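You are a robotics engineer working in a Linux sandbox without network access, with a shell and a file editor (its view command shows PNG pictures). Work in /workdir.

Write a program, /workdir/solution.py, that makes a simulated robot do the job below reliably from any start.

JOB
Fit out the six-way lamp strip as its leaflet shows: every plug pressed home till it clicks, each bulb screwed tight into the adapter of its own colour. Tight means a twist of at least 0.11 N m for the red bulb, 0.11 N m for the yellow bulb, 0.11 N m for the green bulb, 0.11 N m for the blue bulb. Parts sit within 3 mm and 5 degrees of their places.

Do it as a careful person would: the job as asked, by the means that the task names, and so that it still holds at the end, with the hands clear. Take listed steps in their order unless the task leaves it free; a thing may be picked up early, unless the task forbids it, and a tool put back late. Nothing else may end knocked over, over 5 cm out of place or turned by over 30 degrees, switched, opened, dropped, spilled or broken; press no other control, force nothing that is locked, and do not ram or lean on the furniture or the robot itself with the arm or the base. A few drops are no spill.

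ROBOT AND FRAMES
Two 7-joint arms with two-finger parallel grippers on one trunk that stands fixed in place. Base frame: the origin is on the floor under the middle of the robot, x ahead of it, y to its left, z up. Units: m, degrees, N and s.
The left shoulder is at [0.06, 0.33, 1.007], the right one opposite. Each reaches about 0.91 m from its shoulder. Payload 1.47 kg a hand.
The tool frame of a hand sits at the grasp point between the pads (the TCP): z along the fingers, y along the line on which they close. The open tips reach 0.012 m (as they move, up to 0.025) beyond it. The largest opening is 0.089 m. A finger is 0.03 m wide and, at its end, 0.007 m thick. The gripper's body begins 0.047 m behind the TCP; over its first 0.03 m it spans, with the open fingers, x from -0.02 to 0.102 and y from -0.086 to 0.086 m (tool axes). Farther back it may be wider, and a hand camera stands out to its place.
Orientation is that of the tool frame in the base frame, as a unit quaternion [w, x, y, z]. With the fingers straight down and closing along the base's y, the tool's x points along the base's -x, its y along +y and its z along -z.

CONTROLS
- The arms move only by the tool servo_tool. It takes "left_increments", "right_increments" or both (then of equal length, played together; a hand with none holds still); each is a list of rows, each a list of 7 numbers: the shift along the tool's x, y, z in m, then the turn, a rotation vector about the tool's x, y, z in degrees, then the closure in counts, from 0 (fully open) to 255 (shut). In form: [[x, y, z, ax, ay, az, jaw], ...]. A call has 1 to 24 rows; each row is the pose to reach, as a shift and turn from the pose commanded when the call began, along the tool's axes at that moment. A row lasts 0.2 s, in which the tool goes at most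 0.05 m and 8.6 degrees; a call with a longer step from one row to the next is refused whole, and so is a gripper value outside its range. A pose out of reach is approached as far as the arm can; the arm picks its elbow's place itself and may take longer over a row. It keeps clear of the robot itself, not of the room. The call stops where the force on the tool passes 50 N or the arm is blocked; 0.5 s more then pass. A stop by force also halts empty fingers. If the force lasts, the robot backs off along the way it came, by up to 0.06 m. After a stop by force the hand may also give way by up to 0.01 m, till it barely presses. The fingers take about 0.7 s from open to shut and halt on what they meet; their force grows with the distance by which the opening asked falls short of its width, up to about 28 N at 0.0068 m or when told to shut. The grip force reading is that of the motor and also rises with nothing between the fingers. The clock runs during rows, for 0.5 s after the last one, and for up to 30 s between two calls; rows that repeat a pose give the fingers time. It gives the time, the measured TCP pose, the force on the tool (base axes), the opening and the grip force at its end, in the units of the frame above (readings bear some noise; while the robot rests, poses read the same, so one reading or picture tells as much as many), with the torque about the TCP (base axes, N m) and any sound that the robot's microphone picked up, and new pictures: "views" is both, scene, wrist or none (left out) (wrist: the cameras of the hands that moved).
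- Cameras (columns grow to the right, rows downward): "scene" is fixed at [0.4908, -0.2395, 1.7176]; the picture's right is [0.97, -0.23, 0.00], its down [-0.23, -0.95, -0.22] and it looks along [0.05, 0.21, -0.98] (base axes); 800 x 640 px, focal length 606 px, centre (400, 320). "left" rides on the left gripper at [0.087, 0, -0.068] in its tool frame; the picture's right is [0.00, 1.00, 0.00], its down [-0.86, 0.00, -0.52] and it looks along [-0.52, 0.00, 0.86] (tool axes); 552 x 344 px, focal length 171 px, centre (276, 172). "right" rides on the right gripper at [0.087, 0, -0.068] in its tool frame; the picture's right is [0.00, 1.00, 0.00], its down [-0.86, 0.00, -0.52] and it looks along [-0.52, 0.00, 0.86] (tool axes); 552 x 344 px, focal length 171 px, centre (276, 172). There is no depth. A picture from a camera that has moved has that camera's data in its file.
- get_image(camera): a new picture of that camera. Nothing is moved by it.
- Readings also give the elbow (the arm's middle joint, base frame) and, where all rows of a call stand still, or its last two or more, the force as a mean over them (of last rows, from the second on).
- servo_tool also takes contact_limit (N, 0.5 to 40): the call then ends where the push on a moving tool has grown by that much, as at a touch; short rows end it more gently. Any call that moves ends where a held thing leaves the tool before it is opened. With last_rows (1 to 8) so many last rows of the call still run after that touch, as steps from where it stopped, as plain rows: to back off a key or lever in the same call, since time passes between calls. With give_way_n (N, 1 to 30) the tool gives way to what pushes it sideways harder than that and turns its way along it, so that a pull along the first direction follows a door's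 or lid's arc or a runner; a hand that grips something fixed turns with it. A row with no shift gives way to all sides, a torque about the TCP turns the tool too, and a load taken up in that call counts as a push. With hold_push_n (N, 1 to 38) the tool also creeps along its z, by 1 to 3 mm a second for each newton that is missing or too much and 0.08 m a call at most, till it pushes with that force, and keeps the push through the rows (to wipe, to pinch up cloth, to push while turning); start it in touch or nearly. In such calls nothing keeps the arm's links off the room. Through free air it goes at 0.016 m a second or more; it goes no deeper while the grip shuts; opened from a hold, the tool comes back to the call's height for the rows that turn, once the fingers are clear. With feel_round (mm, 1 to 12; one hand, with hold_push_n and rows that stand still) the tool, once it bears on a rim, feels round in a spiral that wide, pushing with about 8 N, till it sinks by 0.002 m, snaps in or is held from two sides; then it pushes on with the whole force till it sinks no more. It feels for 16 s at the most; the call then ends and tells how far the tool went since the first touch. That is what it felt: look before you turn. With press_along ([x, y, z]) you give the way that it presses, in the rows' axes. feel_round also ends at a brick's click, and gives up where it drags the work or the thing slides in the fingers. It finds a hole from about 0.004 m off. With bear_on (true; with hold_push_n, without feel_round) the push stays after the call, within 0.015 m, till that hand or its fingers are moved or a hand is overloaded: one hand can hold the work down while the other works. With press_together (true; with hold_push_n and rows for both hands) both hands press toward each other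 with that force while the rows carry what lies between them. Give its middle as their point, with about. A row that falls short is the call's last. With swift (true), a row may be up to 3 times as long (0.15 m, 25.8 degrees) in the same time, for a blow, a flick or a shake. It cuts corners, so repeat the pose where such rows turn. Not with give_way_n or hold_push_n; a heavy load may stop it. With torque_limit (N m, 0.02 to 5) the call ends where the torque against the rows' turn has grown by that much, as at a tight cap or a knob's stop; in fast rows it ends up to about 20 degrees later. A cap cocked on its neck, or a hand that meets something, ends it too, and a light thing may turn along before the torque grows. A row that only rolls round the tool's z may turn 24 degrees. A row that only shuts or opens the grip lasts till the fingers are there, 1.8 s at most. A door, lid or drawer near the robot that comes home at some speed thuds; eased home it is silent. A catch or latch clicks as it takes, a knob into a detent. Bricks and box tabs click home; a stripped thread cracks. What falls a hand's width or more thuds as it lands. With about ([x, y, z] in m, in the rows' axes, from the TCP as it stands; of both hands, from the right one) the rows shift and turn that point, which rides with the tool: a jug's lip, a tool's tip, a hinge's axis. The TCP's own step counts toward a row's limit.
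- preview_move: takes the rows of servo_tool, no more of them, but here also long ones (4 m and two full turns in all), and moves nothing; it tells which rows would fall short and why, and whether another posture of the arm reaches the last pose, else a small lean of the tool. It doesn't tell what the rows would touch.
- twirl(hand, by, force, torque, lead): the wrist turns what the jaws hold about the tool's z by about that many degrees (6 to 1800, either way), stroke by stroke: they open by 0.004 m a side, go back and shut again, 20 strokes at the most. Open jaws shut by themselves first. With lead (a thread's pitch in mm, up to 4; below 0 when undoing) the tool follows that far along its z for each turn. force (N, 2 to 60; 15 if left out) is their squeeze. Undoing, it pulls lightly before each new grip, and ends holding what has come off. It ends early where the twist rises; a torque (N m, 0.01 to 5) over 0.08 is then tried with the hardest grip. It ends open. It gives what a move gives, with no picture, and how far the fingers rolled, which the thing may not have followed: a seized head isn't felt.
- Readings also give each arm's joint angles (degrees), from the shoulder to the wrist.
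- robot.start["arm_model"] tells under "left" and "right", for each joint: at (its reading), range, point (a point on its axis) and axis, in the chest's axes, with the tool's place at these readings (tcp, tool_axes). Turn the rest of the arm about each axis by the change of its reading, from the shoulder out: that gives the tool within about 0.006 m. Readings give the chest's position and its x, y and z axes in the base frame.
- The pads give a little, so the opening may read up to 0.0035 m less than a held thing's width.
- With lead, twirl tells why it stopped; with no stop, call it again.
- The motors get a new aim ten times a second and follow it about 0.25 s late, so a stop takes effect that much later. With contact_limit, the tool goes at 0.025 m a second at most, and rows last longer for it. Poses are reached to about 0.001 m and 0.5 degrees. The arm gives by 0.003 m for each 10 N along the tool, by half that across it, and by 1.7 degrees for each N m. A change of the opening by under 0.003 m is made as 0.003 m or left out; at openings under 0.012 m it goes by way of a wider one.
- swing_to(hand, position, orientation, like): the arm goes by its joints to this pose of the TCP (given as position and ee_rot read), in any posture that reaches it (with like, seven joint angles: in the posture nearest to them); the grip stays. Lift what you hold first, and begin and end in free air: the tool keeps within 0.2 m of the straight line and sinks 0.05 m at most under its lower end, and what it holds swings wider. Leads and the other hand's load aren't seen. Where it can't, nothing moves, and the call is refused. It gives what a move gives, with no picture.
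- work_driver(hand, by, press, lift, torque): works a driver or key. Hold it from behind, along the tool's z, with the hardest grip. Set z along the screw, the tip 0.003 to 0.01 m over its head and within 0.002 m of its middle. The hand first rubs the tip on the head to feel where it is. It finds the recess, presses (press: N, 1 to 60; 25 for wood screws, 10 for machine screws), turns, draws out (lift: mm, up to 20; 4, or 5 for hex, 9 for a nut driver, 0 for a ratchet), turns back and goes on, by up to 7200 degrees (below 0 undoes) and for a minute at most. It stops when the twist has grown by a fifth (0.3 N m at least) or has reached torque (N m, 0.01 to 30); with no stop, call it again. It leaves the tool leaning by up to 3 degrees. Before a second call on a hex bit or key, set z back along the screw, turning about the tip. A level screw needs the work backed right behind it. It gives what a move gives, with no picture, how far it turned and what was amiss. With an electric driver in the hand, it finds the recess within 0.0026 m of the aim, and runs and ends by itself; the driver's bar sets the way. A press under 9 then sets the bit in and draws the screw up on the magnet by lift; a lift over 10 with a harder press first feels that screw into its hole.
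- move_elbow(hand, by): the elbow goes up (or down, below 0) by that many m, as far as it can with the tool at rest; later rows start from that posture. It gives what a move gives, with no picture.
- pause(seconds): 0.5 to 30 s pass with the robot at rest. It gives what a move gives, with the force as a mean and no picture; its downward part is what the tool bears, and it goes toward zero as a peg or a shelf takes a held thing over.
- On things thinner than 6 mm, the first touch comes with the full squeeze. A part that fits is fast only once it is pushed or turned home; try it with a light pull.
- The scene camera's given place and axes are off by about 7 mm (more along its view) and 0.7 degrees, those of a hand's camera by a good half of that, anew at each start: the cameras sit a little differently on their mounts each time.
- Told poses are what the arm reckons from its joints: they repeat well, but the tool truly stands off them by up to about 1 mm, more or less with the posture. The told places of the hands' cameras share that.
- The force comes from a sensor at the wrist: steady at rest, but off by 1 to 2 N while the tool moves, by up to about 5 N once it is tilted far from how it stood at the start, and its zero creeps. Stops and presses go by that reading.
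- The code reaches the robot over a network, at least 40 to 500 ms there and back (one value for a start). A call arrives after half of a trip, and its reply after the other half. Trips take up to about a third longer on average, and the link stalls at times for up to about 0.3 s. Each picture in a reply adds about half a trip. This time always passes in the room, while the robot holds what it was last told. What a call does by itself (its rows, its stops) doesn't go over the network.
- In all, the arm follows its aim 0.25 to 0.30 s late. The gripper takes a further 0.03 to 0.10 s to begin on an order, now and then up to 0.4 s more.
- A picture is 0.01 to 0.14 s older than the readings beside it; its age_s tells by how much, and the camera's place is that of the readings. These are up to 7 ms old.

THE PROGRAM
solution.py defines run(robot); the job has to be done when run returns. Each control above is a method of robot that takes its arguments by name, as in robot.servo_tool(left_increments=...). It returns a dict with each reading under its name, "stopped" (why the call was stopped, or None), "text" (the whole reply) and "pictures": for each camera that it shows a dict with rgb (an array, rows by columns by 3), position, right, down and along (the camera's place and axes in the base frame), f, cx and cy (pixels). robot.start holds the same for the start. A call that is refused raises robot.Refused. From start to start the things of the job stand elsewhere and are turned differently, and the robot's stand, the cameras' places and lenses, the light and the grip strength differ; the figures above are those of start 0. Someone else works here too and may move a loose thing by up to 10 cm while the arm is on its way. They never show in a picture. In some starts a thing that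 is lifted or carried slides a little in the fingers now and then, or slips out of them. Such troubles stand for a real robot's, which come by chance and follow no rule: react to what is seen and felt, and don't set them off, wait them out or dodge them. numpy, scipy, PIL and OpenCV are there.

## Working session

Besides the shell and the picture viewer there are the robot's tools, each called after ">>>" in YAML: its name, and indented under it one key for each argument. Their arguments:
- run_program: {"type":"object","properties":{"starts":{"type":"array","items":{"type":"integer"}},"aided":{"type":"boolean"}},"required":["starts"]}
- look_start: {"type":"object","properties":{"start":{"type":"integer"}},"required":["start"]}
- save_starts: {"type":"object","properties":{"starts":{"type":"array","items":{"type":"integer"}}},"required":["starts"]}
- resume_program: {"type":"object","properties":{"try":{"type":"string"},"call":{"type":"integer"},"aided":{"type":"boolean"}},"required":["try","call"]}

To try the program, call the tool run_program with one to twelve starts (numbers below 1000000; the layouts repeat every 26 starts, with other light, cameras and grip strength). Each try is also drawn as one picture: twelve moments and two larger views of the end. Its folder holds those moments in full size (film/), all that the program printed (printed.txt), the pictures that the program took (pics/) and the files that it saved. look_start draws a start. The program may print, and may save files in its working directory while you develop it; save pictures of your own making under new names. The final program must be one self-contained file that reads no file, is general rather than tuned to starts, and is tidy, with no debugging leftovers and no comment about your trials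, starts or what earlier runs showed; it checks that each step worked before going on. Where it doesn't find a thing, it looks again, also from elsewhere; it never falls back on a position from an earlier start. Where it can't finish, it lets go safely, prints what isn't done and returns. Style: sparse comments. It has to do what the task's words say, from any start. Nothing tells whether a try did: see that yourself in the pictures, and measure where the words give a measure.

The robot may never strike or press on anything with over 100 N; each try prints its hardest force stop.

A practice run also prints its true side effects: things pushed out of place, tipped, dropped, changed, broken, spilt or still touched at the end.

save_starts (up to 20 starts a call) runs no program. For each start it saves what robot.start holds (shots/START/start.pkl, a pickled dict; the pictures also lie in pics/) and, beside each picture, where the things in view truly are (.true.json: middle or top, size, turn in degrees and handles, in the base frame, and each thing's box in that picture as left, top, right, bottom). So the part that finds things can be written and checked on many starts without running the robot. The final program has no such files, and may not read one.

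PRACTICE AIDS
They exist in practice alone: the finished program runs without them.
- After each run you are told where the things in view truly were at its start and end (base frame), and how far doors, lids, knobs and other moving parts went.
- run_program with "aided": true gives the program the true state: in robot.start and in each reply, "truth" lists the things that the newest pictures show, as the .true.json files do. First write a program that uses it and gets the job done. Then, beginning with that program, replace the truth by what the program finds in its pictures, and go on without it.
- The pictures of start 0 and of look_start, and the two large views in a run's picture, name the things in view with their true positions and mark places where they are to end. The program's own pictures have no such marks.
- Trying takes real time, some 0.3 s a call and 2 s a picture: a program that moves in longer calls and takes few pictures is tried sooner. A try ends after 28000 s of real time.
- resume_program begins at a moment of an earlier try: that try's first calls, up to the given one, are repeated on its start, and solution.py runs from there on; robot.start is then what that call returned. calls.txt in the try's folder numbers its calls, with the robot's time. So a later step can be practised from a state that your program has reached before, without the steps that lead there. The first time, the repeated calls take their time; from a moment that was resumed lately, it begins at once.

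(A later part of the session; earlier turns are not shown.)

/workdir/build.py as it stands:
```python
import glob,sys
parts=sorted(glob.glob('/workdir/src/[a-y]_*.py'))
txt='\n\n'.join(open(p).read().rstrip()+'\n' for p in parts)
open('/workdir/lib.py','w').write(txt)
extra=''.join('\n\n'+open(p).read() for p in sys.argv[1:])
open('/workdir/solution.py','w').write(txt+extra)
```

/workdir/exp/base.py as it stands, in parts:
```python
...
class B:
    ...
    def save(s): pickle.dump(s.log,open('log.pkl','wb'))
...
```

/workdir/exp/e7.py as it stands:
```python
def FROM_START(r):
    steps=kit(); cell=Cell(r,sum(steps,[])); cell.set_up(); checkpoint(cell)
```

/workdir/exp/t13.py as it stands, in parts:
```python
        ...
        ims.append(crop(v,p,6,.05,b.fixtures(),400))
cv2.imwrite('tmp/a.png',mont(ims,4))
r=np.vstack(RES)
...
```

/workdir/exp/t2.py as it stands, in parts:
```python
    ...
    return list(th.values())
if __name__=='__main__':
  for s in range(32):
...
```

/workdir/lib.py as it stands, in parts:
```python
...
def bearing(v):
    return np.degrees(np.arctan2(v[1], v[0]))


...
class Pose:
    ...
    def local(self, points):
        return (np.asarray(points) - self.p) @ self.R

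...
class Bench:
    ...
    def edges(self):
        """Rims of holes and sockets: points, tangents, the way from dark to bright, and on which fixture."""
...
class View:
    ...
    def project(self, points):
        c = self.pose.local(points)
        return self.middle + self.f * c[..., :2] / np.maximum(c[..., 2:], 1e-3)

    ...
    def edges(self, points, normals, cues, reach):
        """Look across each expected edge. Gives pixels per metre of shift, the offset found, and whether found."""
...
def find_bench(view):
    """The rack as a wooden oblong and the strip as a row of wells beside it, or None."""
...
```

```bash
cd /workdir && cat src/c_vision.py src/d_parts.py; ls runs; cat runs/012_start0/log.txt | cut -c1-220
```

```text
# ---------------------------------------------------------------- vision

# Per colour: the mix of r, g, b that tells it, and the share of brightness from which it counts.
COLOURS = {"red": ((1, -0.8, -0.2), 0.34, 0.50), "yellow": ((0.5, 0.5, -1), 0.36, 0.48),
           "green": ((-0.6, 1, -0.4), 0.14, 0.27), "blue": ((-0.4, -0.6, 1), 0.24, 0.36),
           "lilac": ((1.5, -3, 1.5), 0.04, 0.09)}
DARK = np.full(3, -1 / 3)
MOUNT_SPREAD = np.array([0.003, 0.003, 0.005, 0.006, 0.006, 0.006])
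ARM_SPREAD = np.array([0.0005] * 3 + [0.0012] * 3)
# Outline of a wide open finger as its hand's camera sees it: from, to, outward (tool frame, mm).
FINGER_EDGES = np.array([[(-12, 44.7, 10.9), (11, 44.7, 10.9), (0, -1, 1)],
                         [(-14.9, 44.7, -18), (-14.9, 44.7, 8), (-1, -1, 0)],
                         [(14.3, 47.5, 11.4), (14.3, 50, 11.4), (1, 0, 1)],
                         [(15.2, 51.8, 3), (15.2, 51.8, 10), (1, 1, 0)]])


def ramp(x, low, high):
    return np.clip((x - low) / (high - low), 0, 1)


class View:
    def __init__(self, picture, camera, mount=np.zeros(6), to_tool=None, gap=0.0):
        axes = np.c_[picture["right"], picture["down"], picture["along"]]
        self.told = Pose(picture["position"], Rotation.from_matrix(axes).as_matrix())
        self.camera, self.tool, self.gap = camera, to_tool and self.told @ to_tool, gap
        self.screens = gripper_boxes(self.tool, gap) if to_tool else []
        self.place(mount)
        self.f, self.middle = picture["f"], np.array([picture["cx"], picture["cy"]]) - 0.5
        rgb = cv2.GaussianBlur(np.asarray(picture["rgb"], np.float32), (0, 0), 0.6)
        high, low = rgb.max(2), rgb.min(2)
        grey = rgb[(high > 70) & (high < 235) & (high - low < 0.25 * high)]
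        self.rgb = rgb * (150 / np.median(grey, 0) if len(grey) > 500 else 1)
        self.masks = {}

    def place(self, mount, arm_error=np.zeros(6)):
        """Set the camera's true pose. drift takes poses as the arm reckons them to true ones."""
        self.pose = self.told.nudged(mount + arm_error)
        self.drift = self.pose @ self.told.nudged(mount).inverse()

    def project(self, points):
        c = self.pose.local(points)
        return self.middle + self.f * c[..., :2] / np.maximum(c[..., 2:], 1e-3)

    def cast(self, pixels, height):
        rays = np.insert((np.asarray(pixels) - self.middle) / self.f, 2, 1, -1) @ self.pose.R.T
        return self.pose.p + rays * (height - self.pose.p[2]) / np.minimum(rays[..., 2:], -1e-3)

    def sample(self, image, pixels):
        flat = pixels.reshape(-1, 2).T[::-1]
        planes = image.reshape(*image.shape[:2], -1)
        values = [map_coordinates(planes[..., k], flat, order=1) for k in range(planes.shape[2])]
        return np.stack(values, -1).reshape(pixels.shape[:-1] + image.shape[2:])

    def mask(self, name):
        if name not in self.masks:
            r, g, b = cv2.GaussianBlur(self.rgb, (0, 0), 0.6).transpose(2, 0, 1)
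            high, low = np.maximum(np.maximum(r, g), b), np.minimum(np.minimum(r, g), b)
            plain = 1 - ramp((high - low) / (high + 25), 0.14, 0.26)
            if name == "wood":
                m = ramp(np.minimum(r - g, g - b) / (high + 10), 0.05, 0.10) * (1 - self.mask("yellow"))
            elif name == "dark":
                m = plain * (1 - ramp(high, 75, 115))
            elif name == "pale":
                m = plain * ramp(high, 130, 200)
            else:
                lead = {"red": r - np.maximum(g, b), "yellow": np.minimum(r, g) - b, "green": g - np.maximum(r, b),
                        "blue": b - np.maximum(r, g), "lilac": np.minimum(r, b) - g}[name]
                m = ramp(lead / (high + 10), *COLOURS[name][1:]) * ramp(high, 40, 65)
            self.masks[name] = m.astype(np.float32)
        return self.masks[name]

    def sees(self, points, solids=(), margin=3):
        pixels = self.project(points)
        seen = (pixels > margin).all(-1) & (pixels < 2 * self.middle - margin).all(-1)
        rays = unit(self.pose.p - points)
        for solid, slack in [(s, -0.7 * MM) for s in solids] + [(s, 1.5 * MM) for s in self.screens]:
            reach = dot(solid.centre - points, rays)
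            miss = np.linalg.norm(points + np.maximum(reach, 0)[:, None] * rays - solid.centre, axis=1)
            near = np.flatnonzero(seen & (miss < solid.size))
            if len(near):
                limit = np.linalg.norm(self.pose.p - points[near], axis=1) - 0.035
                step = np.maximum(reach[near] - solid.size, 2 * MM)
                for _ in range(24):
                    d = solid.distance(points[near] + np.minimum(step, limit)[:, None] * rays[near])
                    seen[near[d < slack]] = False
                    step += np.maximum(d - slack, 1.5 * MM)
        return seen

    def edges(self, points, normals, cues, reach):
        """Look across each expected edge. Gives pixels per metre of shift, the offset found, and whether found."""
        flat = (normals @ self.pose.R)[:, :2]
        length = np.linalg.norm(flat, axis=1, keepdims=True)
        gain = normals * self.f / (self.pose.local(points)[:, 2:] * length)
        steps = np.arange(-np.ceil(reach) - 1, np.ceil(reach) + 1.1, 0.5)
        colours = self.sample(self.rgb, self.project(points)[:, None] + steps[:, None] * (flat / length)[:, None])
        fall, steps = colours[:, :-3] - colours[:, 3:], steps[:-3] + 0.75
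        strength = np.where(cues.any(1)[:, None], dot(fall, cues[:, None]), np.abs(fall).mean(2))
        a, b, c = strength[:, :-2], strength[:, 1:-1], strength[:, 2:]
        peaks = np.where((b >= a) & (b > c), b, 0)
        k = (peaks / (1 + (steps[1:-1] / reach) ** 2)).argmax(1)
        a, b, c, peak = (s[np.arange(len(k)), k] for s in (a, b, c, peaks))
        offset = steps[k + 1] + 0.25 * (a - c) / np.minimum(a - 2 * b + c, -1e-6)
        return gain, offset, peak > 9

    def plan(self, name, frame, half, step):
        """A mask as it would look from straight above, on the plane of a level frame."""
        x, y = np.meshgrid(*(np.arange(-h, h + step / 2, step) for h in half))
        pixels = self.project(frame.at(np.stack([x, y, 0 * x], -1))).astype(np.float32)
        return cv2.remap(self.mask(name), pixels, None, cv2.INTER_LINEAR)


def twist_rows(points, gain, frame):
    """How offsets change as the points shift and turn with a frame, in its own axes."""
    return np.c_[gain @ frame.R, np.cross(points - frame.p, gain) @ frame.R]


def robust_solve(rows, offsets, prior_rows, prior_offsets, scale, noise=1.0):
    x = np.zeros(rows.shape[1])
    for k in range(6):
        weight = 1 / (1 + ((offsets - rows @ x) / (scale * max(1, 3 - k))) ** 2) / noise ** 2
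        x = np.linalg.solve(rows.T @ (rows * weight[:, None]) + prior_rows.T @ prior_rows,
                            rows.T @ (weight * offsets) + prior_rows.T @ prior_offsets)
    return x


def bench_edges(view, bench, parts, reach):
    points, tangents, out, which = bench.edges()
    rays = view.pose.p - points
    normals = unit(np.cross(tangents, rays))
    normals *= np.sign(dot(normals, out))[:, None]
    depth = np.maximum(bench.strip.p[2] - points[:, 2], 0) * which
    at_rim = bench.strip.local(points + rays * (depth / rays[:, 2])[:, None])
    in_well = np.linalg.norm(at_rim[:, None] - SOCKETS, axis=2).min(1) < SOCKET_RADIUS - 1.5 * MM
    seen = view.sees(points, parts, reach + 3) & (in_well | (depth < MM)) & (unit(rays)[:, 2] > 0.45)
    points, which = points[seen], which[seen]
    gain, offset, found = view.edges(points, normals[seen], np.tile(DARK, (len(points), 1)), reach)
    return points[found], gain[found], offset[found], which[found]


def finger_edges(view, reach):
    tool, t = view.drift @ view.tool, np.linspace(0, 1, 7)[:, None]
    first, last, out = (np.concatenate([e, e * [1, -1, 1]]) for e in FINGER_EDGES.transpose(1, 0, 2))
    points = tool.at((first[:, None] + t * (last - first)[:, None]).reshape(-1, 3) * MM)
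    tangents, out = (np.repeat(v @ tool.R.T, len(t), 0) for v in (last - first, out))
    normals = unit(np.cross(tangents, view.pose.p - points))
    normals *= np.sign(dot(normals, out))[:, None]
    gain, offset, found = view.edges(points, normals, np.tile(DARK, (len(points), 1)), reach)
    return points[found], gain[found], offset[found]


def find_bench(view):
    """The rack as a wooden oblong and the strip as a row of wells beside it, or None."""
    step, best = 0.004, (0, None)
    blobs = cv2.morphologyEx((view.mask("wood") > 0.5).astype(np.uint8), cv2.MORPH_OPEN, np.ones((7, 7)))
    outlines = sorted(cv2.findContours(blobs, cv2.RETR_EXTERNAL, cv2.CHAIN_APPROX_SIMPLE)[0], key=cv2.contourArea)
    for outline in outlines[-2:]:
        rough = view.pose.p[2] - 1.0
        (x, y), (w, h), yaw = cv2.minAreaRect(view.cast(outline[:, 0], rough)[:, :2].astype(np.float32))
        spot, yaw = np.array([x, y, rough]), yaw + 90 * (h > w)
        for scale in 2 * RACK_HALF[0] / max(w, h) * np.arange(0.9, 1.25, 0.02):
            for by in np.arange(-8, 8.1, 1):
                frame = level(*(view.pose.p + scale * (spot - view.pose.p)), yaw + by)
                wood = view.plan("wood", frame, RACK_HALF + 0.1, step) - 0.5
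                stencil = np.pad(np.ones(np.rint(2 * RACK_HALF[::-1] / step).astype(int)), 4, constant_values=-1)
                _, score, _, at = cv2.minMaxLoc(cv2.matchTemplate(wood, stencil.astype(np.float32), cv2.TM_CCORR))
                if score > best[0]:
                    shift = (np.array(at) + (np.array(stencil.shape[::-1]) - 1) / 2) * step - RACK_HALF - 0.1
                    best = (score, frame @ Pose(np.r_[shift, 0]))
    if best[1] is None:
        return None
    rack, best = best[1], (0, None)
    ring = heading(np.arange(12) * 30)
    inner, outer = (np.concatenate([s + r * ring for s in SOCKETS]) for r in (0.015, 0.0235))
    shifts = np.array([[x, y, STRIP_HEIGHT - RACK_HEIGHT] for x in np.arange(-0.08, 0.08, 0.003)
                       for y in np.arange(0.12, 0.26, 0.003)])
    light = view.rgb.mean(2)
    for flip in (0, 180):
        frame = rack @ level(0, 0, 0, flip)
        for by in np.arange(-6, 6.1, 1.5):
            dim, bright = (view.sample(light, view.project(frame.at(shifts[:, None] + p @ turn(EZ, by).T)))
                           for p in (inner, outer))
            score = np.clip(bright - dim, -40, 40).mean(1)
            if score.max() > best[0]:
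                best = (score.max(), Bench(frame, frame @ level(*shifts[score.argmax()], by)))
    if best[0] < 22:
        return None
    return fit_bench([view], best[1], {view.camera: np.zeros(6)}, reaches=(5, 4, 3, 2, 2), free="bench")[0]


def fit_bench(views, bench, mounts, parts=(), reaches=(9, 7, 5, 3, 2, 1.5, 1.5), free="bench, mounts, arm"):
    """Fit the bench, the cameras' mounting errors and the arm's error in each view to rims and fingers."""
    cameras = sorted({v.camera for v in views})
    held = np.full(6, 1e-6)
    spread = [np.full(8, 1.0 if "bench" in free else 1e-6)]
    spread += [MOUNT_SPREAD * (2 if c == "scene" else 1) if "mounts" in free else held for c in cameras]
    spread = np.concatenate(spread + [ARM_SPREAD if "arm" in free and v.tool else held for v in views])
    state = np.zeros(len(spread))
    state[8:8 + 6 * len(cameras)] = np.concatenate([mounts[c] for c in cameras])
    expected = state * (spread < 1e-5)
    frames = [bench.rack, bench.strip]
    for reach in reaches:
        rows, offsets = [], []
        for i, view in enumerate(views):
            mount, own = 8 + 6 * cameras.index(view.camera), 8 + 6 * (len(cameras) + i)
            view.place(state[mount:mount + 6], state[own:own + 6])
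            points, gain, offset, which = bench_edges(view, Bench(*frames), parts, reach)
            block = np.zeros((len(points), len(state)))
            for k, frame in enumerate(frames):
                block[:, 4 * k:4 * k + 4] = twist_rows(points, gain, frame)[:, [0, 1, 2, 5]] * (which == k)[:, None]
            block[:, mount:mount + 6] = block[:, own:own + 6] = -twist_rows(points, gain, view.pose)
            rows.append(block)
            offsets.append(offset)
            view.matches = int((np.abs(offset) < 0.7).sum())
            if view.gap > 0.088 and "mounts" in free:
                points, gain, offset = finger_edges(view, reach)
                rows.append(np.zeros((len(points), len(state))))
                rows[-1][:, mount:mount + 6] = -twist_rows(points, gain, view.pose)
                offsets.append(offset)
        same_table = np.zeros(len(state))
        same_table[[2, 6]] = -1, 1
        misfit = STRIP_HEIGHT - RACK_HEIGHT - (frames[1].p[2] - frames[0].p[2])
        x = robust_solve(np.vstack(rows), np.concatenate(offsets), np.vstack([np.diag(1 / spread), same_table / 3e-4]),
                         np.r_[(expected - state) / spread, misfit / 3e-4], max(0.4, reach / 4))
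        frames = [f @ level(*x[4 * k:4 * k + 3], np.degrees(x[4 * k + 3])) for k, f in enumerate(frames)]
        state[8:] += x[8:]
    return Bench(*frames), {**mounts, **{c: state[8 + 6 * k:14 + 6 * k] for k, c in enumerate(cameras)}}
def stencil(view, part):
    """The part as it would show: masks of its colour, its foot and a margin round the colour, and their corner."""
    shape = part.shape
    pixels = view.project(part.pose.at(shape.points[:, ::2]))
    scale = view.f / max(view.pose.local(part.centre)[2], 0.02)
    margin = int(np.ceil(0.004 * scale))
    corner = np.floor(pixels.min((0, 1))).astype(int) - margin - 1
    size = np.ceil(pixels.max((0, 1))).astype(int) + margin + 2 - corner
    if size.max() > 400:
        return None
    eye = part.pose.local(view.pose.p)
    canvas = np.zeros(size[::-1], np.uint8)
    faces = [i for i, paint in enumerate(shape.paints) if paint != "bore"]
    for i in sorted(faces, key=lambda i: -abs(shape.corners[i:i + 2, 0].mean() - eye[2])):
        hull = cv2.convexHull(np.rint(8 * (pixels[shape.face == i].reshape(-1, 2) - corner)).astype(np.int32))
        cv2.fillConvexPoly(canvas, hull, 1 if shape.paints[i] == "colour" else 2, shift=3)
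    if part.kind == "adapter" and eye[2] > shape.top:
        mouth = pixels[shape.ring_paint == "bore"][0]
        cv2.fillConvexPoly(canvas, np.rint(8 * (mouth - corner)).astype(np.int32), 3, shift=3)
    colour = canvas == 1
    disc = cv2.getStructuringElement(cv2.MORPH_ELLIPSE, (2 * margin + 1,) * 2)
    around = (cv2.dilate(colour.astype(np.uint8), disc) > 0) & ~colour
    if part.colour == "yellow":
        around &= canvas != 3
    return colour, canvas == 2, around, corner


def cutout(image, corner, size):
    return cv2.warpAffine(image, np.float32([[1, 0, -corner[0]], [0, 1, -corner[1]]]), tuple(map(int, size)),
                          flags=cv2.INTER_NEAREST)


def likeness(view, part, slide=0.0):
    """How well the picture shows the part (1 at best), and its pose after sliding it level by up to slide."""
    drawn = stencil(view, part)
    if drawn is None or drawn[0].sum() < 20:
        return -1.0, part.pose
    colour, foot, around, corner = drawn
    reach = int(round(slide * view.f / view.pose.local(part.centre)[2]))
    window = (corner - reach, np.array(colour.shape[::-1]) + 2 * reach)
    tint, body = (cutout(view.mask(name), *window) for name in (part.colour, part.shape.paints[2 * (part.kind == "bulb")]))
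    share = {"night light": 0.4, "adapter": 0.25, "bulb": 0.0}[part.kind] * min(1, 3 * foot.sum() / colour.sum())
    weights = (1 - share) * (1.5 * colour / colour.sum() - 0.8 * around / around.sum())
    score = cv2.matchTemplate(tint, weights.astype(np.float32), cv2.TM_CCORR) - 0.5 * (1 - share)
    if share:
        score += cv2.matchTemplate(body, (share * foot / foot.sum()).astype(np.float32), cv2.TM_CCORR)
    _, best, _, at = cv2.minMaxLoc(score)
    spot = view.cast(view.project(part.centre) + np.array(at) - reach, part.centre[2])
    return best, part.pose.shifted(spot - part.centre)


def part_edges(view, part, solids, reach):
    points, normals, paints = part.shape.outline(part.pose.local(view.pose.p))
    points, normals = part.pose.at(points), normals @ part.pose.R.T
    seen = view.sees(points, [part, *solids], reach + 2) & (paints != "bore")
    cues = np.where((paints == "colour")[:, None], COLOURS[part.colour][0], 0)
    gain, offset, found = view.edges(points[seen], normals[seen], cues[seen], reach)
    return points[seen], gain, offset, found, paints[seen]


def fit_part(views, part, spread, solids=(), reaches=(4, 3, 2, 1.5), axes=None):
    """Fit a part to its edges. spread: how far it may shift and turn about its grip point, along axes."""
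    start = pivot = Pose(part.centre, np.eye(3) if axes is None else axes)
    inside, spread = pivot.inverse() @ part.pose, np.array(spread, float)
    state = np.zeros(6)
    for reach in reaches:
        fitted = part.moved(pivot @ inside)
        points, gain, offset, found, paints = (
            np.concatenate(a) for a in zip(*(part_edges(v, fitted, solids, reach) for v in views)))
        if found.sum() < 12:
            break
        rows = twist_rows(points[found], gain[found], Pose(pivot.p, start.R))
        noise = np.where(paints[found] == "colour", 1.0, 1.6)
        state += robust_solve(rows, offset[found], np.diag(1 / spread), -state / spread, max(0.5, reach / 4), noise)
        pivot = start.nudged(state)
    fitted = part.moved(pivot @ inside)
    fitted.score = (found & (np.abs(offset) < 1)).sum() / max(len(found), 30)
    return fitted


def laid(part, centre, yaw):
    axis = unit(heading(yaw) + (0.21 * EZ if part.kind == "bulb" else 0))
    return part.moved(along(centre - part.shape.grip * axis, axis, np.cross(EZ, axis)))


def candidates(view, part, bench, solids, sites, near=None):
    """Likely places of a part in a picture, best first: lying on table, rack or strip, or standing at a site."""
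    shape, guesses, solids = part.shape, [], [*bench.fixtures(), *solids]

    def possible(spot):
        x, y, _ = bench.rack.local(spot)
        return (abs(x) < 0.42 and -0.16 < y < 0.27 and (near is None or np.linalg.norm((spot - near)[:2]) < 0.05)
                and min(s.distance(spot) for s in solids) > 0.006)

    depth = cv2.distanceTransform((view.mask(part.colour) > 0.5).astype(np.uint8), cv2.DIST_L2, 5)
    for _ in range(14):
        _, inner, _, pixel = cv2.minMaxLoc(depth)
        scale = view.f / max(view.pose.local(view.cast(pixel, bench.table + shape.radius))[2], 0.02)
        cv2.circle(depth, pixel, int(min(max(1.6 * inner, 0.028 * scale), 200)), 0, -1)
        if inner < 2 or inner / scale < (0.003 if part.colour == "lilac" else 0.011):
            continue
        for floor, holder in ((bench.table, None), (bench.rack.p[2], solids[0]), (bench.strip.p[2], solids[1])):
            spot = view.cast(pixel, floor + shape.radius)
            if (possible(spot) and (not holder or holder.distance(spot) < shape.radius + MM)
                    and view.sees(spot[None] + shape.radius * EZ, solids)[0]):
                back = 0.015 if part.kind == "night light" else 0
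                tries = [likeness(view, laid(part, spot - back * heading(yaw), yaw), 0.014) for yaw in range(0, 360, 15)]
                scores = np.array([t[0] for t in tries])
                peaks = (scores >= np.roll(scores, 1)) & (scores > np.roll(scores, -1))
                guesses += [tries[i] for i in np.flatnonzero(peaks & (scores > max(0.3, scores.max() - 0.2)))]
    guesses += [likeness(view, part.moved(site), 0.002) for site in sites if possible(site.at(shape.grip * EZ))]
    found = []
    for score, pose in sorted(guesses, key=lambda g: -g[0])[:8]:
        if score > 0.3:
            found.append(refine([view], part.moved(pose), solids))
    return sorted(found, key=lambda p: -p.score)


def refine(views, part, solids):
    """Fit a resting part to several pictures and judge how well they bear it out."""
    spread = [0.004, 0.004, 0.001, 0.03, 0.03, 1e-4] if part.upright else [0.02, 0.02, 0.002, 0.05, 0.05, 0.5]
    part = fit_part(views, part, spread, solids)
    looks = [likeness(view, part)[0] for view in views if in_sight(view, part, solids) > 0.5]
    part.score = 0.65 * np.mean(looks or [0.3]) + 0.35 * part.score
    return part


def in_sight(view, part, solids):
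    """The share of the part's coloured side that nothing hides from the camera."""
    rings = part.shape.ring_paint == "colour"
    points, normals = (a[rings][:, ::4].reshape(-1, 3) for a in (part.shape.points, part.shape.normals))
    facing = dot(normals, part.pose.local(view.pose.p) - points) > 0
    return view.sees(part.pose.at(points[facing]), solids).sum() / max(facing.sum(), 1)


def pin_turn(views, part, solids=()):
    """Turn a plug's pose so that its x runs from pin to pin; also gives how clearly the pins show."""
    turns = np.arange(0, 180, 3.0)
    heights = -np.linspace(0.15, 0.85, 6) * PIN_LENGTH
    spots = (PIN_SPREAD * np.array([1, -1])[:, None, None] * heading(turns)[:, None, None] + heights[:, None] * EZ)
    points = part.pose.at(spots.reshape(-1, 3))
    total, count = np.zeros(len(turns)), np.zeros(len(turns))
    for view in views:
        across = unit(np.cross(part.pose.z, view.pose.p - points))
        light = view.sample(view.rgb, view.project(points[:, None] + np.arange(-4, 4.1)[:, None] * MM * across[:, None]))
        light = light.min(2)
        core, left, right = light[:, 3:6].mean(1), light[:, :2].mean(1), light[:, 7:].mean(1)
        ridge = np.maximum(core - np.maximum(left, right), 0.5 * (np.minimum(left, right) - core))
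        seen = view.sees(points, [part, *solids]).reshape(len(turns), -1)
        total += (np.tanh(np.maximum(ridge, 0) / 40).reshape(len(turns), -1) * seen).sum(1)
        count += seen.sum(1)
    score = total / (count + 4)
    best = score.argmax()
    near = np.abs(wrap(turns - turns[best], 180)) < 25
    weight = np.maximum(score - 0.75 * score[best], 0) * near + 1e-9 * near
    angle = turns[best] + (weight @ wrap(turns - turns[best], 180)) / weight.sum()
    return part.pose @ level(0, 0, 0, angle), score[best] - score[~near].max()
003_start21
004_start0
005_start0
006_start0
007_start0
008_start0
009_start0
010_start0
011_start0
012_start0
     1 1.4 l servo 2 [ 444.8  127.  1086.9] g 88.8 F [0.1, 0.0, -0.2] T [0.0, 0.02, 0.0] 
     2 2.8 r servo 2 [ 419.7 -193.4 1086.6] g 88.8 F [0.3, -0.3, 0.3] T [0.04, 0.04, -0.01] 
     3 6.0 l swing 0 [ 117.7  593.1 1097.1] g 88.8 F [0.2, 0.1, 0.0] T [0.0, 0.03, 0.0] [ -49  -36  -20  124   -9   98 -114]
     4 7.5 l swing 0 [  70.9  660.5 1096.8] g 88.8 F [0.0, 0.4, 0.0] T [-0.02, 0.01, -0.01] [ -63  -30  -18  122   -9   87 -111]
     5 11.3 r swing 0 [  71.4 -659.6 1097.1] g 88.8 F [0.0, -0.3, -0.1] T [0.05, -0.01, -0.01] [ -68  -30  -15  122   -7   86 -112]
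     7 16.4 l swing 0 [ 434.6  222.1 1096.1] g 88.8 F [0.1, -0.2, 0.1] T [0.02, 0.01, -0.01] [  -6   -6   14  100   11   99 -133]
     8 19.0 l swing 0 [486.3 159.3 915.1] g 88.8 F [-0.1, -0.1, -0.1] T [0.01, -0.02, 0.0] [  -1    7   18  118   13   64 -140]
     10 21.7 l swing 0 [604.8  40.1 911.3] g 88.8 F [-0.2, -0.1, 0.0] T [0.02, -0.04, 0.01] [   9   31   16   88   11   61 -102]
11 22 gauge left [470.    3.  753.9] -45.02 [ -0.2 180.   25. ] [ 2.2 -0.8 -1.1  2.9  2.3  7.6] [320, 249, 245] 0.7s
11 22   found night light [362.9 224.4 752.8] tilt 88 ERR [-1.1  0.4 -0.2] tilt 90 yaw -158.0 pins 111/-0
11 22   found night light [ 647.4 -170.3  752.1] tilt 86 ERR [ 0.4 -1.3 -0.9] tilt 90 yaw 40.0 pins 40/-0
11 22   found red adapter [521.  109.7 750.4] tilt 90 ERR [-0.  -0.3  0.4] tilt 90 yaw 142.0 pins -40/0
11 22   found yellow adapter [498.   31.3 775.6] tilt 1 ERR [-1.  -0.7 -1.4] tilt 0 yaw -45.0 pins -45/-1
11 22   found green adapter [ 681.4 -123.9  750.3] tilt 90 ERR [-0.6 -0.9  0.3] tilt 90 yaw -34.0 pins 146/-0
11 22   found blue adapter [ 554.8 -210.2  750.2] tilt 89 ERR [-0.2 -1.2  0.2] tilt 90 yaw -49.0 pins -140/-0
11 22   found red bulb [ 483.8 -158.7  749.2] tilt 79 ERR [-0.2 -0.7  0.2] tilt 78 yaw -105.0 pins -150/0
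11 22   found yellow bulb [477.7 145.6 752.9] tilt 79 ERR [-0.3 -0.4 -0.1] tilt 77 yaw -142.0 pins 131/0
11 22   found green bulb [353.9 -14.2 749.2] tilt 80 ERR [-1.1 -0.2  0.2] tilt 78 yaw -14.0 pins -147/-0
11 22   found blue bulb [596.2  20.5 748.6] tilt 79 ERR [-0.8 -1.5 -0.4] tilt 78 yaw 145.0 pins 11/-0
11 22   9.5s
11 22 == checkpoint
```

```bash
cd /workdir && python3 build.py exp/dev.py exp/e7.py
```

```text
(no output)
```

>>> run_program:
  starts: [1,2,3,4,5,6]
  aided: true

```text
start 1: the program ran to its end; ended at 14 s after 10 calls; force stops 0; side effects: none; picture: runs/013_start1/film.png
truly, at the start (base frame, m): dome night light middle [0.485, -0.191, 0.753], turned -155.0 degrees; dome night light middle [0.28, -0.469, 0.753], turned -46.0 degrees; red bulb adapter middle [0.345, -0.158, 0.777], turned -90.0 degrees; yellow bulb adapter middle [0.277, -0.171, 0.75], turned 85.0 degrees; green bulb adapter middle [0.482, -0.455, 0.751], turned -173.0 degrees; blue bulb adapter middle [0.328, -0.569, 0.75], turned -167.0 degrees; red bulb middle [0.292, -0.387, 0.749], turned 129.0 degrees; yellow bulb middle [0.491, -0.339, 0.749], turned 51.0 degrees; green bulb middle [0.261, -0.309, 0.749], turned -152.0 degrees; blue bulb middle [0.425, -0.576, 0.749], turned -52.0 degrees; spacer sleeve middle [0.335, -0.745, 0.745], turned -90.0 degrees; stand post middle [0.4, -0.66, 0.8], turned -90.0 degrees; clamp knob middle [0.33, -0.835, 0.741], turned -90.0 degrees; stopper rod middle [0.458, -0.66, 0.806], turned -90.0 degrees; swing arm middle [0.41, -0.838, 0.741], turned -96.0 degrees; hopper cover middle [0.35, -0.955, 0.742], turned -90.0 degrees
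truly, at the end (base frame, m): dome night light middle [0.485, -0.191, 0.753], turned -155.0 degrees; dome night light middle [0.28, -0.469, 0.753], turned -46.0 degrees; red bulb adapter middle [0.345, -0.158, 0.777], turned -90.0 degrees; yellow bulb adapter middle [0.277, -0.171, 0.75], turned 85.0 degrees; green bulb adapter middle [0.482, -0.455, 0.751], turned -173.0 degrees; blue bulb adapter middle [0.328, -0.569, 0.75], turned -167.0 degrees; red bulb middle [0.292, -0.387, 0.749], turned 129.0 degrees; yellow bulb middle [0.491, -0.339, 0.749], turned 51.0 degrees; green bulb middle [0.261, -0.309, 0.749], turned -152.0 degrees; blue bulb middle [0.425, -0.576, 0.749], turned -52.0 degrees; lamp strip leaflet middle [0.722, -0.309, 0.863], turned -89.0 degrees

start 2: the program crashed; ended at 19 s after 11 calls; force stops 0; side effects: none; picture: runs/013_start2/film.png
truly, at the start (base frame, m): dome night light middle [0.417, -0.094, 0.754], turned -166.0 degrees; dome night light middle [0.423, 0.197, 0.752], turned -43.0 degrees; red bulb adapter middle [0.238, 0.08, 0.75], turned -89.0 degrees; yellow bulb adapter middle [0.694, -0.158, 0.75], turned -95.0 degrees; green bulb adapter middle [0.636, -0.013, 0.752], turned 135.0 degrees; blue bulb adapter middle [0.471, -0.147, 0.75], turned 99.0 degrees; red bulb middle [0.6, -0.222, 0.749], turned -139.0 degrees; yellow bulb middle [0.498, 0.11, 0.749], turned -49.0 degrees; green bulb middle [0.381, 0.036, 0.772], turned -45.0 degrees; blue bulb middle [0.594, 0.033, 0.749], turned 58.0 degrees; lamp strip leaflet middle [0.73, 0.224, 0.863], turned -42.0 degrees; stand post middle [0.714, -0.219, 0.8], turned -45.0 degrees; stopper rod middle [0.755, -0.178, 0.806], turned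 -45.0 degrees
truly, at the end (base frame, m): dome night light middle [0.417, -0.094, 0.754], turned -166.0 degrees; dome night light middle [0.423, 0.197, 0.752], turned -43.0 degrees; red bulb adapter middle [0.238, 0.08, 0.75], turned -89.0 degrees; yellow bulb adapter middle [0.694, -0.158, 0.75], turned -95.0 degrees; green bulb adapter middle [0.636, -0.013, 0.752], turned 135.0 degrees; blue bulb adapter middle [0.471, -0.147, 0.75], turned 99.0 degrees; red bulb middle [0.6, -0.222, 0.749], turned -139.0 degrees; yellow bulb middle [0.498, 0.11, 0.749], turned -49.0 degrees; green bulb middle [0.381, 0.036, 0.772], turned -45.0 degrees; blue bulb middle [0.594, 0.033, 0.749], turned 58.0 degrees; lamp strip leaflet middle [0.73, 0.224, 0.863], turned -42.0 degrees; bean hopper middle [0.806, -0.127, 0.778], turned -45.0 degrees; stopper rod middle [0.755, -0.178, 0.806], turned -45.0 degrees; stand post middle [0.714, -0.219, 0.8], turned -45.0 degrees; spacer sleeve middle [0.728, -0.325, 0.745], turned -45.0 degrees
Traceback (most recent call last):
  File "solution.py", line 1574, in run
    PX=Proxy(robot); FROM_START(PX)
                     ~~~~~~~~~~^^^^
  File "solution.py", line 1579, in FROM_START
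    steps=kit(); cell=Cell(r,sum(steps,[])); cell.set_up(); checkpoint(cell)
                                             ~~~~~~~~~~~^^
  File "solution.py", line 1147, in set_up
    self.gauge(min(self.hands, key=lambda hand: np.linalg.norm(hand.chain.shoulder - bench.rack.p)))
    ~~~~~~~~~~^^^^^^^^^^^^^^^^^^^^^^^^^^^^^^^^^^^^^^^^^^^^^^^^^^^^^^^^^^^^^^^^^^^^^^^^^^^^^^^^^^^^^^
  File "solution.py", line 1522, in g
    try: r=f(*a,**k)
           ~^^^^^^^^
  File "solution.py", line 1171, in gauge
    raise Setback("the hand's camera does not make out the bench")
<run_path>.Setback: the hand's camera does not make out the bench

start 3: the program ran to its end; ended at 19 s after 11 calls; force stops 0; side effects: none; picture: runs/013_start3/film.png
truly, at the start (base frame, m): dome night light middle [0.761, -0.198, 0.753], turned 78.0 degrees; dome night light middle [0.443, 0.081, 0.753], turned -135.0 degrees; red bulb adapter middle [0.337, -0.008, 0.75], turned 55.0 degrees; yellow bulb adapter middle [0.569, -0.11, 0.777], turned -45.0 degrees; green bulb adapter middle [0.646, -0.087, 0.75], turned -42.0 degrees; blue bulb adapter middle [0.411, -0.152, 0.75], turned -62.0 degrees; red bulb middle [0.696, -0.353, 0.749], turned 172.0 degrees; yellow bulb middle [0.572, -0.01, 0.749], turned -114.0 degrees; green bulb middle [0.452, -0.105, 0.772], turned -45.0 degrees; blue bulb middle [0.588, -0.331, 0.749], turned -96.0 degrees; stand post middle [0.785, -0.361, 0.8], turned -45.0 degrees; stopper rod middle [0.826, -0.32, 0.806], turned -45.0 degrees; lamp strip leaflet middle [0.824, 0.071, 0.863], turned -49.0 degrees; spacer sleeve middle [0.799, -0.467, 0.745], turned -45.0 degrees
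truly, at the end (base frame, m): dome night light middle [0.761, -0.198, 0.753], turned 78.0 degrees; dome night light middle [0.443, 0.081, 0.753], turned -135.0 degrees; red bulb adapter middle [0.337, -0.008, 0.75], turned 55.0 degrees; yellow bulb adapter middle [0.569, -0.11, 0.777], turned -45.0 degrees; green bulb adapter middle [0.646, -0.087, 0.75], turned -42.0 degrees; blue bulb adapter middle [0.411, -0.152, 0.75], turned -62.0 degrees; red bulb middle [0.696, -0.353, 0.749], turned 172.0 degrees; yellow bulb middle [0.572, -0.01, 0.749], turned -114.0 degrees; green bulb middle [0.452, -0.105, 0.772], turned -45.0 degrees; blue bulb middle [0.588, -0.331, 0.749], turned -96.0 degrees; lamp strip leaflet middle [0.824, 0.071, 0.863], turned -49.0 degrees

start 4: the program crashed; ended at 20 s after 11 calls; force stops 0; side effects: none; picture: runs/013_start4/film.png
truly, at the start (base frame, m): dome night light middle [0.522, -0.168, 0.754], turned -106.0 degrees; dome night light middle [0.36, 0.225, 0.753], turned -151.0 degrees; red bulb adapter middle [0.356, 0.132, 0.777], turned -45.0 degrees; yellow bulb adapter middle [0.319, 0.065, 0.75], turned -103.0 degrees; green bulb adapter middle [0.715, -0.04, 0.75], turned -139.0 degrees; blue bulb adapter middle [0.657, -0.17, 0.75], turned 48.0 degrees; red bulb middle [0.519, 0.187, 0.752], turned 39.0 degrees; yellow bulb middle [0.558, 0.115, 0.749], turned 147.0 degrees; green bulb middle [0.405, -0.019, 0.749], turned 176.0 degrees; blue bulb middle [0.655, 0.013, 0.749], turned -130.0 degrees; stand post middle [0.75, -0.184, 0.8], turned -45.0 degrees; stopper rod middle [0.791, -0.143, 0.806], turned -45.0 degrees
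truly, at the end (base frame, m): dome night light middle [0.522, -0.168, 0.754], turned -106.0 degrees; dome night light middle [0.36, 0.225, 0.753], turned -151.0 degrees; red bulb adapter middle [0.356, 0.132, 0.777], turned -45.0 degrees; yellow bulb adapter middle [0.319, 0.065, 0.75], turned -103.0 degrees; green bulb adapter middle [0.715, -0.04, 0.75], turned -139.0 degrees; blue bulb adapter middle [0.657, -0.17, 0.75], turned 48.0 degrees; red bulb middle [0.519, 0.187, 0.752], turned 39.0 degrees; yellow bulb middle [0.558, 0.115, 0.749], turned 147.0 degrees; green bulb middle [0.405, -0.019, 0.749], turned 176.0 degrees; blue bulb middle [0.655, 0.013, 0.749], turned -130.0 degrees; lamp strip leaflet middle [0.812, 0.237, 0.863], turned -43.0 degrees; bean hopper middle [0.841, -0.092, 0.778], turned -45.0 degrees; stopper rod middle [0.791, -0.143, 0.806], turned -45.0 degrees; stand post middle [0.75, -0.184, 0.8], turned -45.0 degrees; spacer sleeve middle [0.764, -0.29, 0.745], turned -45.0 degrees
Traceback (most recent call last):
  File "solution.py", line 1574, in run
    PX=Proxy(robot); FROM_START(PX)
                     ~~~~~~~~~~^^^^
  File "solution.py", line 1579, in FROM_START
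    steps=kit(); cell=Cell(r,sum(steps,[])); cell.set_up(); checkpoint(cell)
                                             ~~~~~~~~~~~^^
  File "solution.py", line 1147, in set_up
    self.gauge(min(self.hands, key=lambda hand: np.linalg.norm(hand.chain.shoulder - bench.rack.p)))
    ~~~~~~~~~~^^^^^^^^^^^^^^^^^^^^^^^^^^^^^^^^^^^^^^^^^^^^^^^^^^^^^^^^^^^^^^^^^^^^^^^^^^^^^^^^^^^^^^
  File "solution.py", line 1522, in g
    try: r=f(*a,**k)
           ~^^^^^^^^
  File "solution.py", line 1171, in gauge
    raise Setback("the hand's camera does not make out the bench")
<run_path>.Setback: the hand's camera does not make out the bench

start 5: the program ran to its end; ended at 17 s after 11 calls; force stops 0; side effects: none; picture: runs/013_start5/film.png
truly, at the start (base frame, m): dome night light middle [0.732, -0.177, 0.753], turned 66.0 degrees; dome night light middle [0.466, -0.215, 0.753], turned 71.0 degrees; red bulb adapter middle [0.379, -0.147, 0.75], turned -59.0 degrees; yellow bulb adapter middle [0.631, -0.088, 0.75], turned -100.0 degrees; green bulb adapter middle [0.592, -0.031, 0.75], turned 132.0 degrees; blue bulb adapter middle [0.737, -0.327, 0.75], turned 11.0 degrees; red bulb middle [0.537, 0.03, 0.749], turned -44.0 degrees; yellow bulb middle [0.568, -0.301, 0.749], turned 147.0 degrees; green bulb middle [0.46, 0.089, 0.749], turned -71.0 degrees; blue bulb middle [0.658, -0.385, 0.749], turned -134.0 degrees; stand post middle [0.785, -0.361, 0.8], turned -45.0 degrees; stopper rod middle [0.826, -0.32, 0.806], turned -45.0 degrees; lamp strip leaflet middle [0.82, 0.051, 0.863], turned -44.0 degrees
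truly, at the end (base frame, m): dome night light middle [0.732, -0.177, 0.753], turned 66.0 degrees; dome night light middle [0.466, -0.215, 0.753], turned 71.0 degrees; red bulb adapter middle [0.379, -0.147, 0.75], turned -59.0 degrees; yellow bulb adapter middle [0.631, -0.088, 0.75], turned -100.0 degrees; green bulb adapter middle [0.592, -0.031, 0.75], turned 132.0 degrees; blue bulb adapter middle [0.737, -0.327, 0.75], turned 11.0 degrees; red bulb middle [0.537, 0.03, 0.749], turned -44.0 degrees; yellow bulb middle [0.568, -0.301, 0.749], turned 147.0 degrees; green bulb middle [0.46, 0.089, 0.749], turned -71.0 degrees; blue bulb middle [0.658, -0.385, 0.749], turned -134.0 degrees; lamp strip leaflet middle [0.82, 0.051, 0.863], turned -44.0 degrees; stopper rod middle [0.826, -0.32, 0.806], turned -45.0 degrees; stand post middle [0.785, -0.361, 0.8], turned -45.0 degrees; bean hopper middle [0.877, -0.269, 0.778], turned -45.0 degrees

start 6: the program ran to its end; ended at 17 s after 11 calls; force stops 0; side effects: none; picture: runs/013_start6/film.png
truly, at the start (base frame, m): dome night light middle [0.462, -0.197, 0.754], turned -144.0 degrees; dome night light middle [0.374, 0.164, 0.754], turned -139.0 degrees; red bulb adapter middle [0.346, -0.094, 0.75], turned 166.0 degrees; yellow bulb adapter middle [0.714, -0.17, 0.75], turned -62.0 degrees; green bulb adapter middle [0.663, -0.235, 0.75], turned 83.0 degrees; blue bulb adapter middle [0.564, -0.217, 0.777], turned -45.0 degrees; red bulb middle [0.531, -0.285, 0.749], turned -124.0 degrees; yellow bulb middle [0.464, 0.08, 0.749], turned -122.0 degrees; green bulb middle [0.259, 0.037, 0.749], turned 103.0 degrees; blue bulb middle [0.61, -0.052, 0.749], turned -51.0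 degrees; stand post middle [0.714, -0.29, 0.8], turned -45.0 degrees; stopper rod middle [0.755, -0.249, 0.806], turned -45.0 degrees; spacer sleeve middle [0.728, -0.396, 0.745], turned -45.0 degrees; lamp strip leaflet middle [0.718, 0.153, 0.863], turned -44.0 degrees
truly, at the end (base frame, m): dome night light middle [0.462, -0.197, 0.754], turned -144.0 degrees; dome night light middle [0.374, 0.164, 0.754], turned -139.0 degrees; red bulb adapter middle [0.346, -0.094, 0.75], turned 166.0 degrees; yellow bulb adapter middle [0.714, -0.17, 0.75], turned -62.0 degrees; green bulb adapter middle [0.663, -0.235, 0.75], turned 83.0 degrees; blue bulb adapter middle [0.564, -0.217, 0.777], turned -45.0 degrees; red bulb middle [0.531, -0.285, 0.749], turned -124.0 degrees; yellow bulb middle [0.464, 0.08, 0.749], turned -122.0 degrees; green bulb middle [0.259, 0.037, 0.749], turned 103.0 degrees; blue bulb middle [0.61, -0.052, 0.749], turned -51.0 degrees; lamp strip leaflet middle [0.718, 0.153, 0.863], turned -44.0 degrees; stopper rod middle [0.755, -0.249, 0.806], turned -45.0 degrees; stand post middle [0.714, -0.29, 0.8], turned -45.0 degrees; bean hopper middle [0.806, -0.198, 0.778], turned -45.0 degrees
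```

```bash
cd /workdir; ls -la --time-style=full-iso runs/*/log.txt | tail -8
```

```text
-rw-r--r-- 1 agent agent 2166 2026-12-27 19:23:55.064367744 +0000 runs/012_start0/log.txt
-rw-r--r-- 1 agent agent 2044 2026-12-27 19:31:29.247069841 +0000 runs/013_start1/log.txt
-rw-r--r-- 1 agent agent 1006 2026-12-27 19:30:50.266377148 +0000 runs/013_start2/log.txt
-rw-r--r-- 1 agent agent 2154 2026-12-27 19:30:57.848777783 +0000 runs/013_start3/log.txt
-rw-r--r-- 1 agent agent 1022 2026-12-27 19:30:47.590377035 +0000 runs/013_start4/log.txt
-rw-r--r-- 1 agent agent 2161 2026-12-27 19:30:52.276741148 +0000 runs/013_start5/log.txt
-rw-r--r-- 1 agent agent 2176 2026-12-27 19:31:35.841882638 +0000 runs/013_start6/log.txt
```

```bash
cd /workdir; for s in 1 3 5 6; do grep -v "^     " runs/013_start$s/log.txt | cut -c1-170 | sed 's/found //; s/pins.*//' ; done; for s in 2 4; do cat runs/013_start$s/log.txt | cut -c1-160 | tail -5; ls runs/013_start$s/pics; done
```

```text
10 14 gauge right [ 385.3 -329.4  753.5] -89.99 [  0.  180.1  25. ] [ 0.9 -1.1  0.3  4.2 -6.2  0.9] [315, 255, 175] 0.6s
10 14   night light [ 279.6 -467.7  753.1] tilt 86 ERR [-0.4  1.3  0.1] tilt 90 yaw -46.0 
10 14   night light [ 484.9 -190.6  752.7] tilt 86 ERR [-0.1  0.4 -0.3] tilt 90 yaw -155.0 
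10 14   red adapter [ 345.2 -157.   776.2] tilt 1 ERR [ 0.2  1.  -0.8] tilt 0 yaw -90.0 
10 14   yellow adapter [ 276.7 -170.2  750.4] tilt 89 ERR [-0.3  0.8  0.4] tilt 90 yaw 85.0 
10 14   green adapter [ 483.1 -454.7  747.8] tilt 90 ERR [ 1.1  0.3 -3.2] tilt 90 yaw -173.0 
10 14   blue adapter [ 327.9 -568.7  749.7] tilt 92 ERR [-0.1  0.3 -0.3] tilt 90 yaw -167.0 
10 14   red bulb [ 291.7 -386.9  749.4] tilt 78 ERR [-0.3  0.1  0.4] tilt 78 yaw 129.0 
10 14   yellow bulb [ 491.3 -338.9  748.7] tilt 79 ERR [ 0.3  0.1 -0.3] tilt 78 yaw 51.0 
10 14   green bulb [ 261.  -308.3  749.9] tilt 78 ERR [-0.   0.7  0.9] tilt 78 yaw -152.0 
10 14   blue bulb [ 425.6 -575.4  748.6] tilt 76 ERR [ 0.6  0.6 -0.4] tilt 78 yaw -52.0 
10 14   9.3s
10 14 == checkpoint
11 19 gauge right [ 541.3 -138.7  754.3] -45.05 [ -0.  180.   25.1] [-3.   4.8  1.9 -2.7  3.9  5.8] [298, 232, 219] 0.7s
11 19   night light [443.   80.3 753.4] tilt 86 ERR [ 0.  -0.7  0.4] tilt 90 yaw -135.0 
11 19   night light [ 761.3 -199.1  753.9] tilt 88 ERR [ 0.3 -1.1  0.9] tilt 90 yaw 78.0 
11 19   red adapter [337.3  -8.1 750.4] tilt 88 ERR [ 0.3 -0.1  0.4] tilt 90 yaw 55.0 
11 19   yellow adapter [ 569.5 -110.4  776.3] tilt 0 ERR [ 0.5 -0.4 -0.7] tilt 0 yaw -45.0 
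11 19   green adapter [647.6 -88.1 750. ] tilt 88 ERR [ 1.6 -1.1  0. ] tilt 90 yaw -42.0 
11 19   blue adapter [ 411.5 -154.   750. ] tilt 88 ERR [ 0.5 -2.   0. ] tilt 90 yaw -62.0 
11 19   red bulb [ 696.2 -354.5  747.6] tilt 78 ERR [ 0.2 -1.5 -1.4] tilt 78 yaw 172.0 
11 19   yellow bulb [572.5 -10.2 749.2] tilt 80 ERR [ 0.5 -0.2  0.2] tilt 79 yaw -114.0 
11 19   green bulb [ 451.9 -106.   772.6] tilt 2 ERR [-0.1 -1.   0.6] tilt 0 yaw -45.0 
11 19   blue bulb [ 587.7 -331.6  750.1] tilt 80 ERR [-0.3 -0.6  1.1] tilt 78 yaw -96.0 
11 19   9.8s
11 19 == checkpoint
11 17 gauge right [ 541.3 -138.3  753.9] -44.99 [ -0.  180.1  25. ] [ 1.9  3.5 -8.6  4.9  2.3 -3.9] [320, 168, 209] 0.6s
11 17   night light [ 732.1 -178.4  753.2] tilt 87 ERR [ 0.1 -1.4  0.2] tilt 90 yaw 66.0 
11 17   night light [ 466.3 -216.5  753.4] tilt 86 ERR [ 0.3 -1.5  0.4] tilt 90 yaw 71.0 
11 17   red adapter [ 378.1 -148.1  749.5] tilt 85 ERR [-0.9 -1.1 -0.5] tilt 90 yaw -59.0 
11 17   yellow adapter [631.1 -88.5 748.6] tilt 87 ERR [ 0.1 -0.5 -1.4] tilt 90 yaw -100.0 
11 17   green adapter [592.7 -31.1 752. ] tilt 92 ERR [ 0.7 -0.1  2. ] tilt 90 yaw 132.0 
11 17   blue adapter [ 738.3 -327.7  750.6] tilt 90 ERR [ 1.3 -0.7  0.6] tilt 90 yaw 11.0 
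11 17   red bulb [536.7  30.4 746.5] tilt 79 ERR [-0.3  0.4 -2.5] tilt 78 yaw -44.0 
11 17   yellow bulb [ 568.8 -301.1  749.7] tilt 80 ERR [ 0.8 -0.1  0.7] tilt 78 yaw 147.0 
11 17   green bulb [460.4  88.9 749.1] tilt 80 ERR [ 0.4 -0.1  0.1] tilt 78 yaw -71.0 
11 17   blue bulb [ 658.4 -385.1  749.7] tilt 77 ERR [ 0.4 -0.1  0.7] tilt 78 yaw -134.0 
11 17   8.7s
11 17 == checkpoint
11 17 gauge right [469.7 -67.3 753.7] -44.99 [ -0.  180.1  25. ] [ 2.  -2.5  3.5  2.4  3.4 -0.8] [304, 174, 265] 0.6s
11 17   night light [ 461.5 -197.6  753.1] tilt 88 ERR [-0.5 -0.6 -0.9] tilt 90 yaw -144.0 
11 17   night light [373.4 164.9 751.3] tilt 86 ERR [-0.6  0.9 -2.7] tilt 92 yaw -139.0 
11 17   red adapter [344.5 -95.  750.6] tilt 89 ERR [-1.5 -1.   0.6] tilt 90 yaw 166.0 
11 17   yellow adapter [ 713.7 -170.4  750.2] tilt 88 ERR [-0.3 -0.4  0.2] tilt 90 yaw -62.0 
11 17   green adapter [ 664.  -235.1  748.8] tilt 87 ERR [ 1.  -0.1 -1.2] tilt 90 yaw 83.0 
11 17   blue adapter [ 562.9 -217.5  775.8] tilt 0 ERR [-1.1 -0.5 -1.2] tilt 0 yaw -45.0 
11 17   red bulb [ 530.  -284.6  749.2] tilt 78 ERR [-1.   0.4  0.2] tilt 78 yaw -124.0 
11 17   yellow bulb [463.3  79.9 748.6] tilt 80 ERR [-0.7 -0.1 -0.4] tilt 78 yaw -122.0 
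11 17   green bulb [258.4  36.3 749.8] tilt 78 ERR [-0.6 -0.7  0.8] tilt 78 yaw 103.0 
11 17   blue bulb [609.6 -52.1 748.9] tilt 78 ERR [-0.4 -0.1 -0.1] tilt 78 yaw -51.0 
11 17   9.2s
11 17 == checkpoint
     5 10.0 r swing 0 [  71.  -660.2 1097.4] g 88.9 F [0.3, -0.1, -0.1] T [0.02, 0.04, 0.0] [ 18 -77 -42 116 -51 124 -61]
     7 14.6 l swing 0 [ 460.9  229.4 1098.3] g 88.9 F [0.0, -0.1, 0.1] T [0.01, 0.0, -0.01] [  -2    0   11   94    9  100 -132]
     8 16.4 l swing 0 [516.4 167.1 909.3] g 88.9 F [0.3, -0.1, -0.1] T [0.0, 0.02, -0.02] [   1   12   14  111   11   65 -141]
     10 18.8 l swing 0 [633.7  47.9 906.5] g 88.9 F [-0.4, -0.2, 0.0] T [0.02, -0.05, 0.01] [  11   36   12   80   12   64 -104]
11 19 SETBACK the hand's camera does not make out the bench
000_left.json
000_left.png
000_right.json
000_right.png
000_scene.json
000_scene.png
007_scene.json
007_scene.png
011_left.json
011_left.png
013_left.json
013_left.png
     5 10.8 r swing 0 [  71.7 -660.2 1096.7] g 88.9 F [0.2, 0.0, -0.3] T [0.0, 0.05, -0.01] [ -73  -29  -11  122   -5   86 -114]
     7 14.6 l swing 0 [ 527.4  216.8 1098. ] g 88.9 F [0.2, 0.2, -0.5] T [-0.04, 0.04, 0.01] [  -2    9   11   85   10   96 -141]
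     8 16.1 l swing 0 [527.  218.8 918.9] g 88.9 F [-0.5, 0.3, -0.8] T [-0.07, -0.04, 0.02] [  -2   12   12  110   10   68 -146]
     10 19.1 l swing 0 [646.2 102.2 915.9] g 88.9 F [-0.1, 0.0, -0.3] T [-0.02, -0.01, 0.01] [   7   34   11   81   12   65 -109]
11 19 SETBACK the hand's camera does not make out the bench
000_left.json
000_left.png
000_right.json
000_right.png
000_scene.json
000_scene.png
007_scene.json
007_scene.png
011_left.json
011_left.png
013_left.json
013_left.png
```

```bash
cd /workdir; cat mont.py; cat > exp/t8.py <<'E'
import sys,json; sys.path.insert(0,'/workdir')
from lib import *
from PIL import Image
from mont import mont
np.set_printoptions(precision=1,suppress=True,linewidth=200)
def pic(p):
    j=json.load(open(p+'.json')); j['rgb']=np.array(Image.open(p+'.png').convert('RGB')); return j
if __name__=='__main__':
  ims=[]
  for s in (2,4):
    d=f'runs/013_start{s}/pics/'
    v=View(pic(d+'007_scene'),'scene'); b=find_bench(v)
    print(b.rack.p*1e3,bearing(b.rack.R[:,0]),b.rack.local(b.strip.p)*1e3,bearing(b.strip.R[:,0]),v.matches)
    for n in ('007_scene','011_left','013_left'):
        P=pic(d+n); w=View(P,'x'); im=P['rgb'].copy()
        for q in w.project(b.edges()[0]): cv2.circle(im,tuple(np.rint(q).astype(int).tolist()),1,(255,0,255),-1)
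        ims.append(cv2.resize(im,(552,int(552*im.shape[0]/im.shape[1])))[:344] if n!='007_scene' else im[60:404,130:682])
  Image.fromarray(np.vstack([np.hstack(ims[:3]),np.hstack(ims[3:])])).save('tmp/a.png')
E
python3 exp/t8.py
```

```text
import sys, cv2, numpy as np
def mont(ims, cols):
    h=max(i.shape[0] for i in ims); w=max(i.shape[1] for i in ims)
    rows=(len(ims)+cols-1)//cols
    M=np.zeros((rows*h,cols*w,3),np.uint8)
    for k,i in enumerate(ims):
        M[k//cols*h:k//cols*h+i.shape[0],k%cols*w:k%cols*w+i.shape[1]]=i
    return M
[493.4   7.7 757.3] -45.47756334354797 [ -0.2 181.   25. ] -45.41027499940503 309
[505.8  63.7 766.3] -45.27276012472409 [ -0.2 180.6  25. ] -45.59369829972148 317
```

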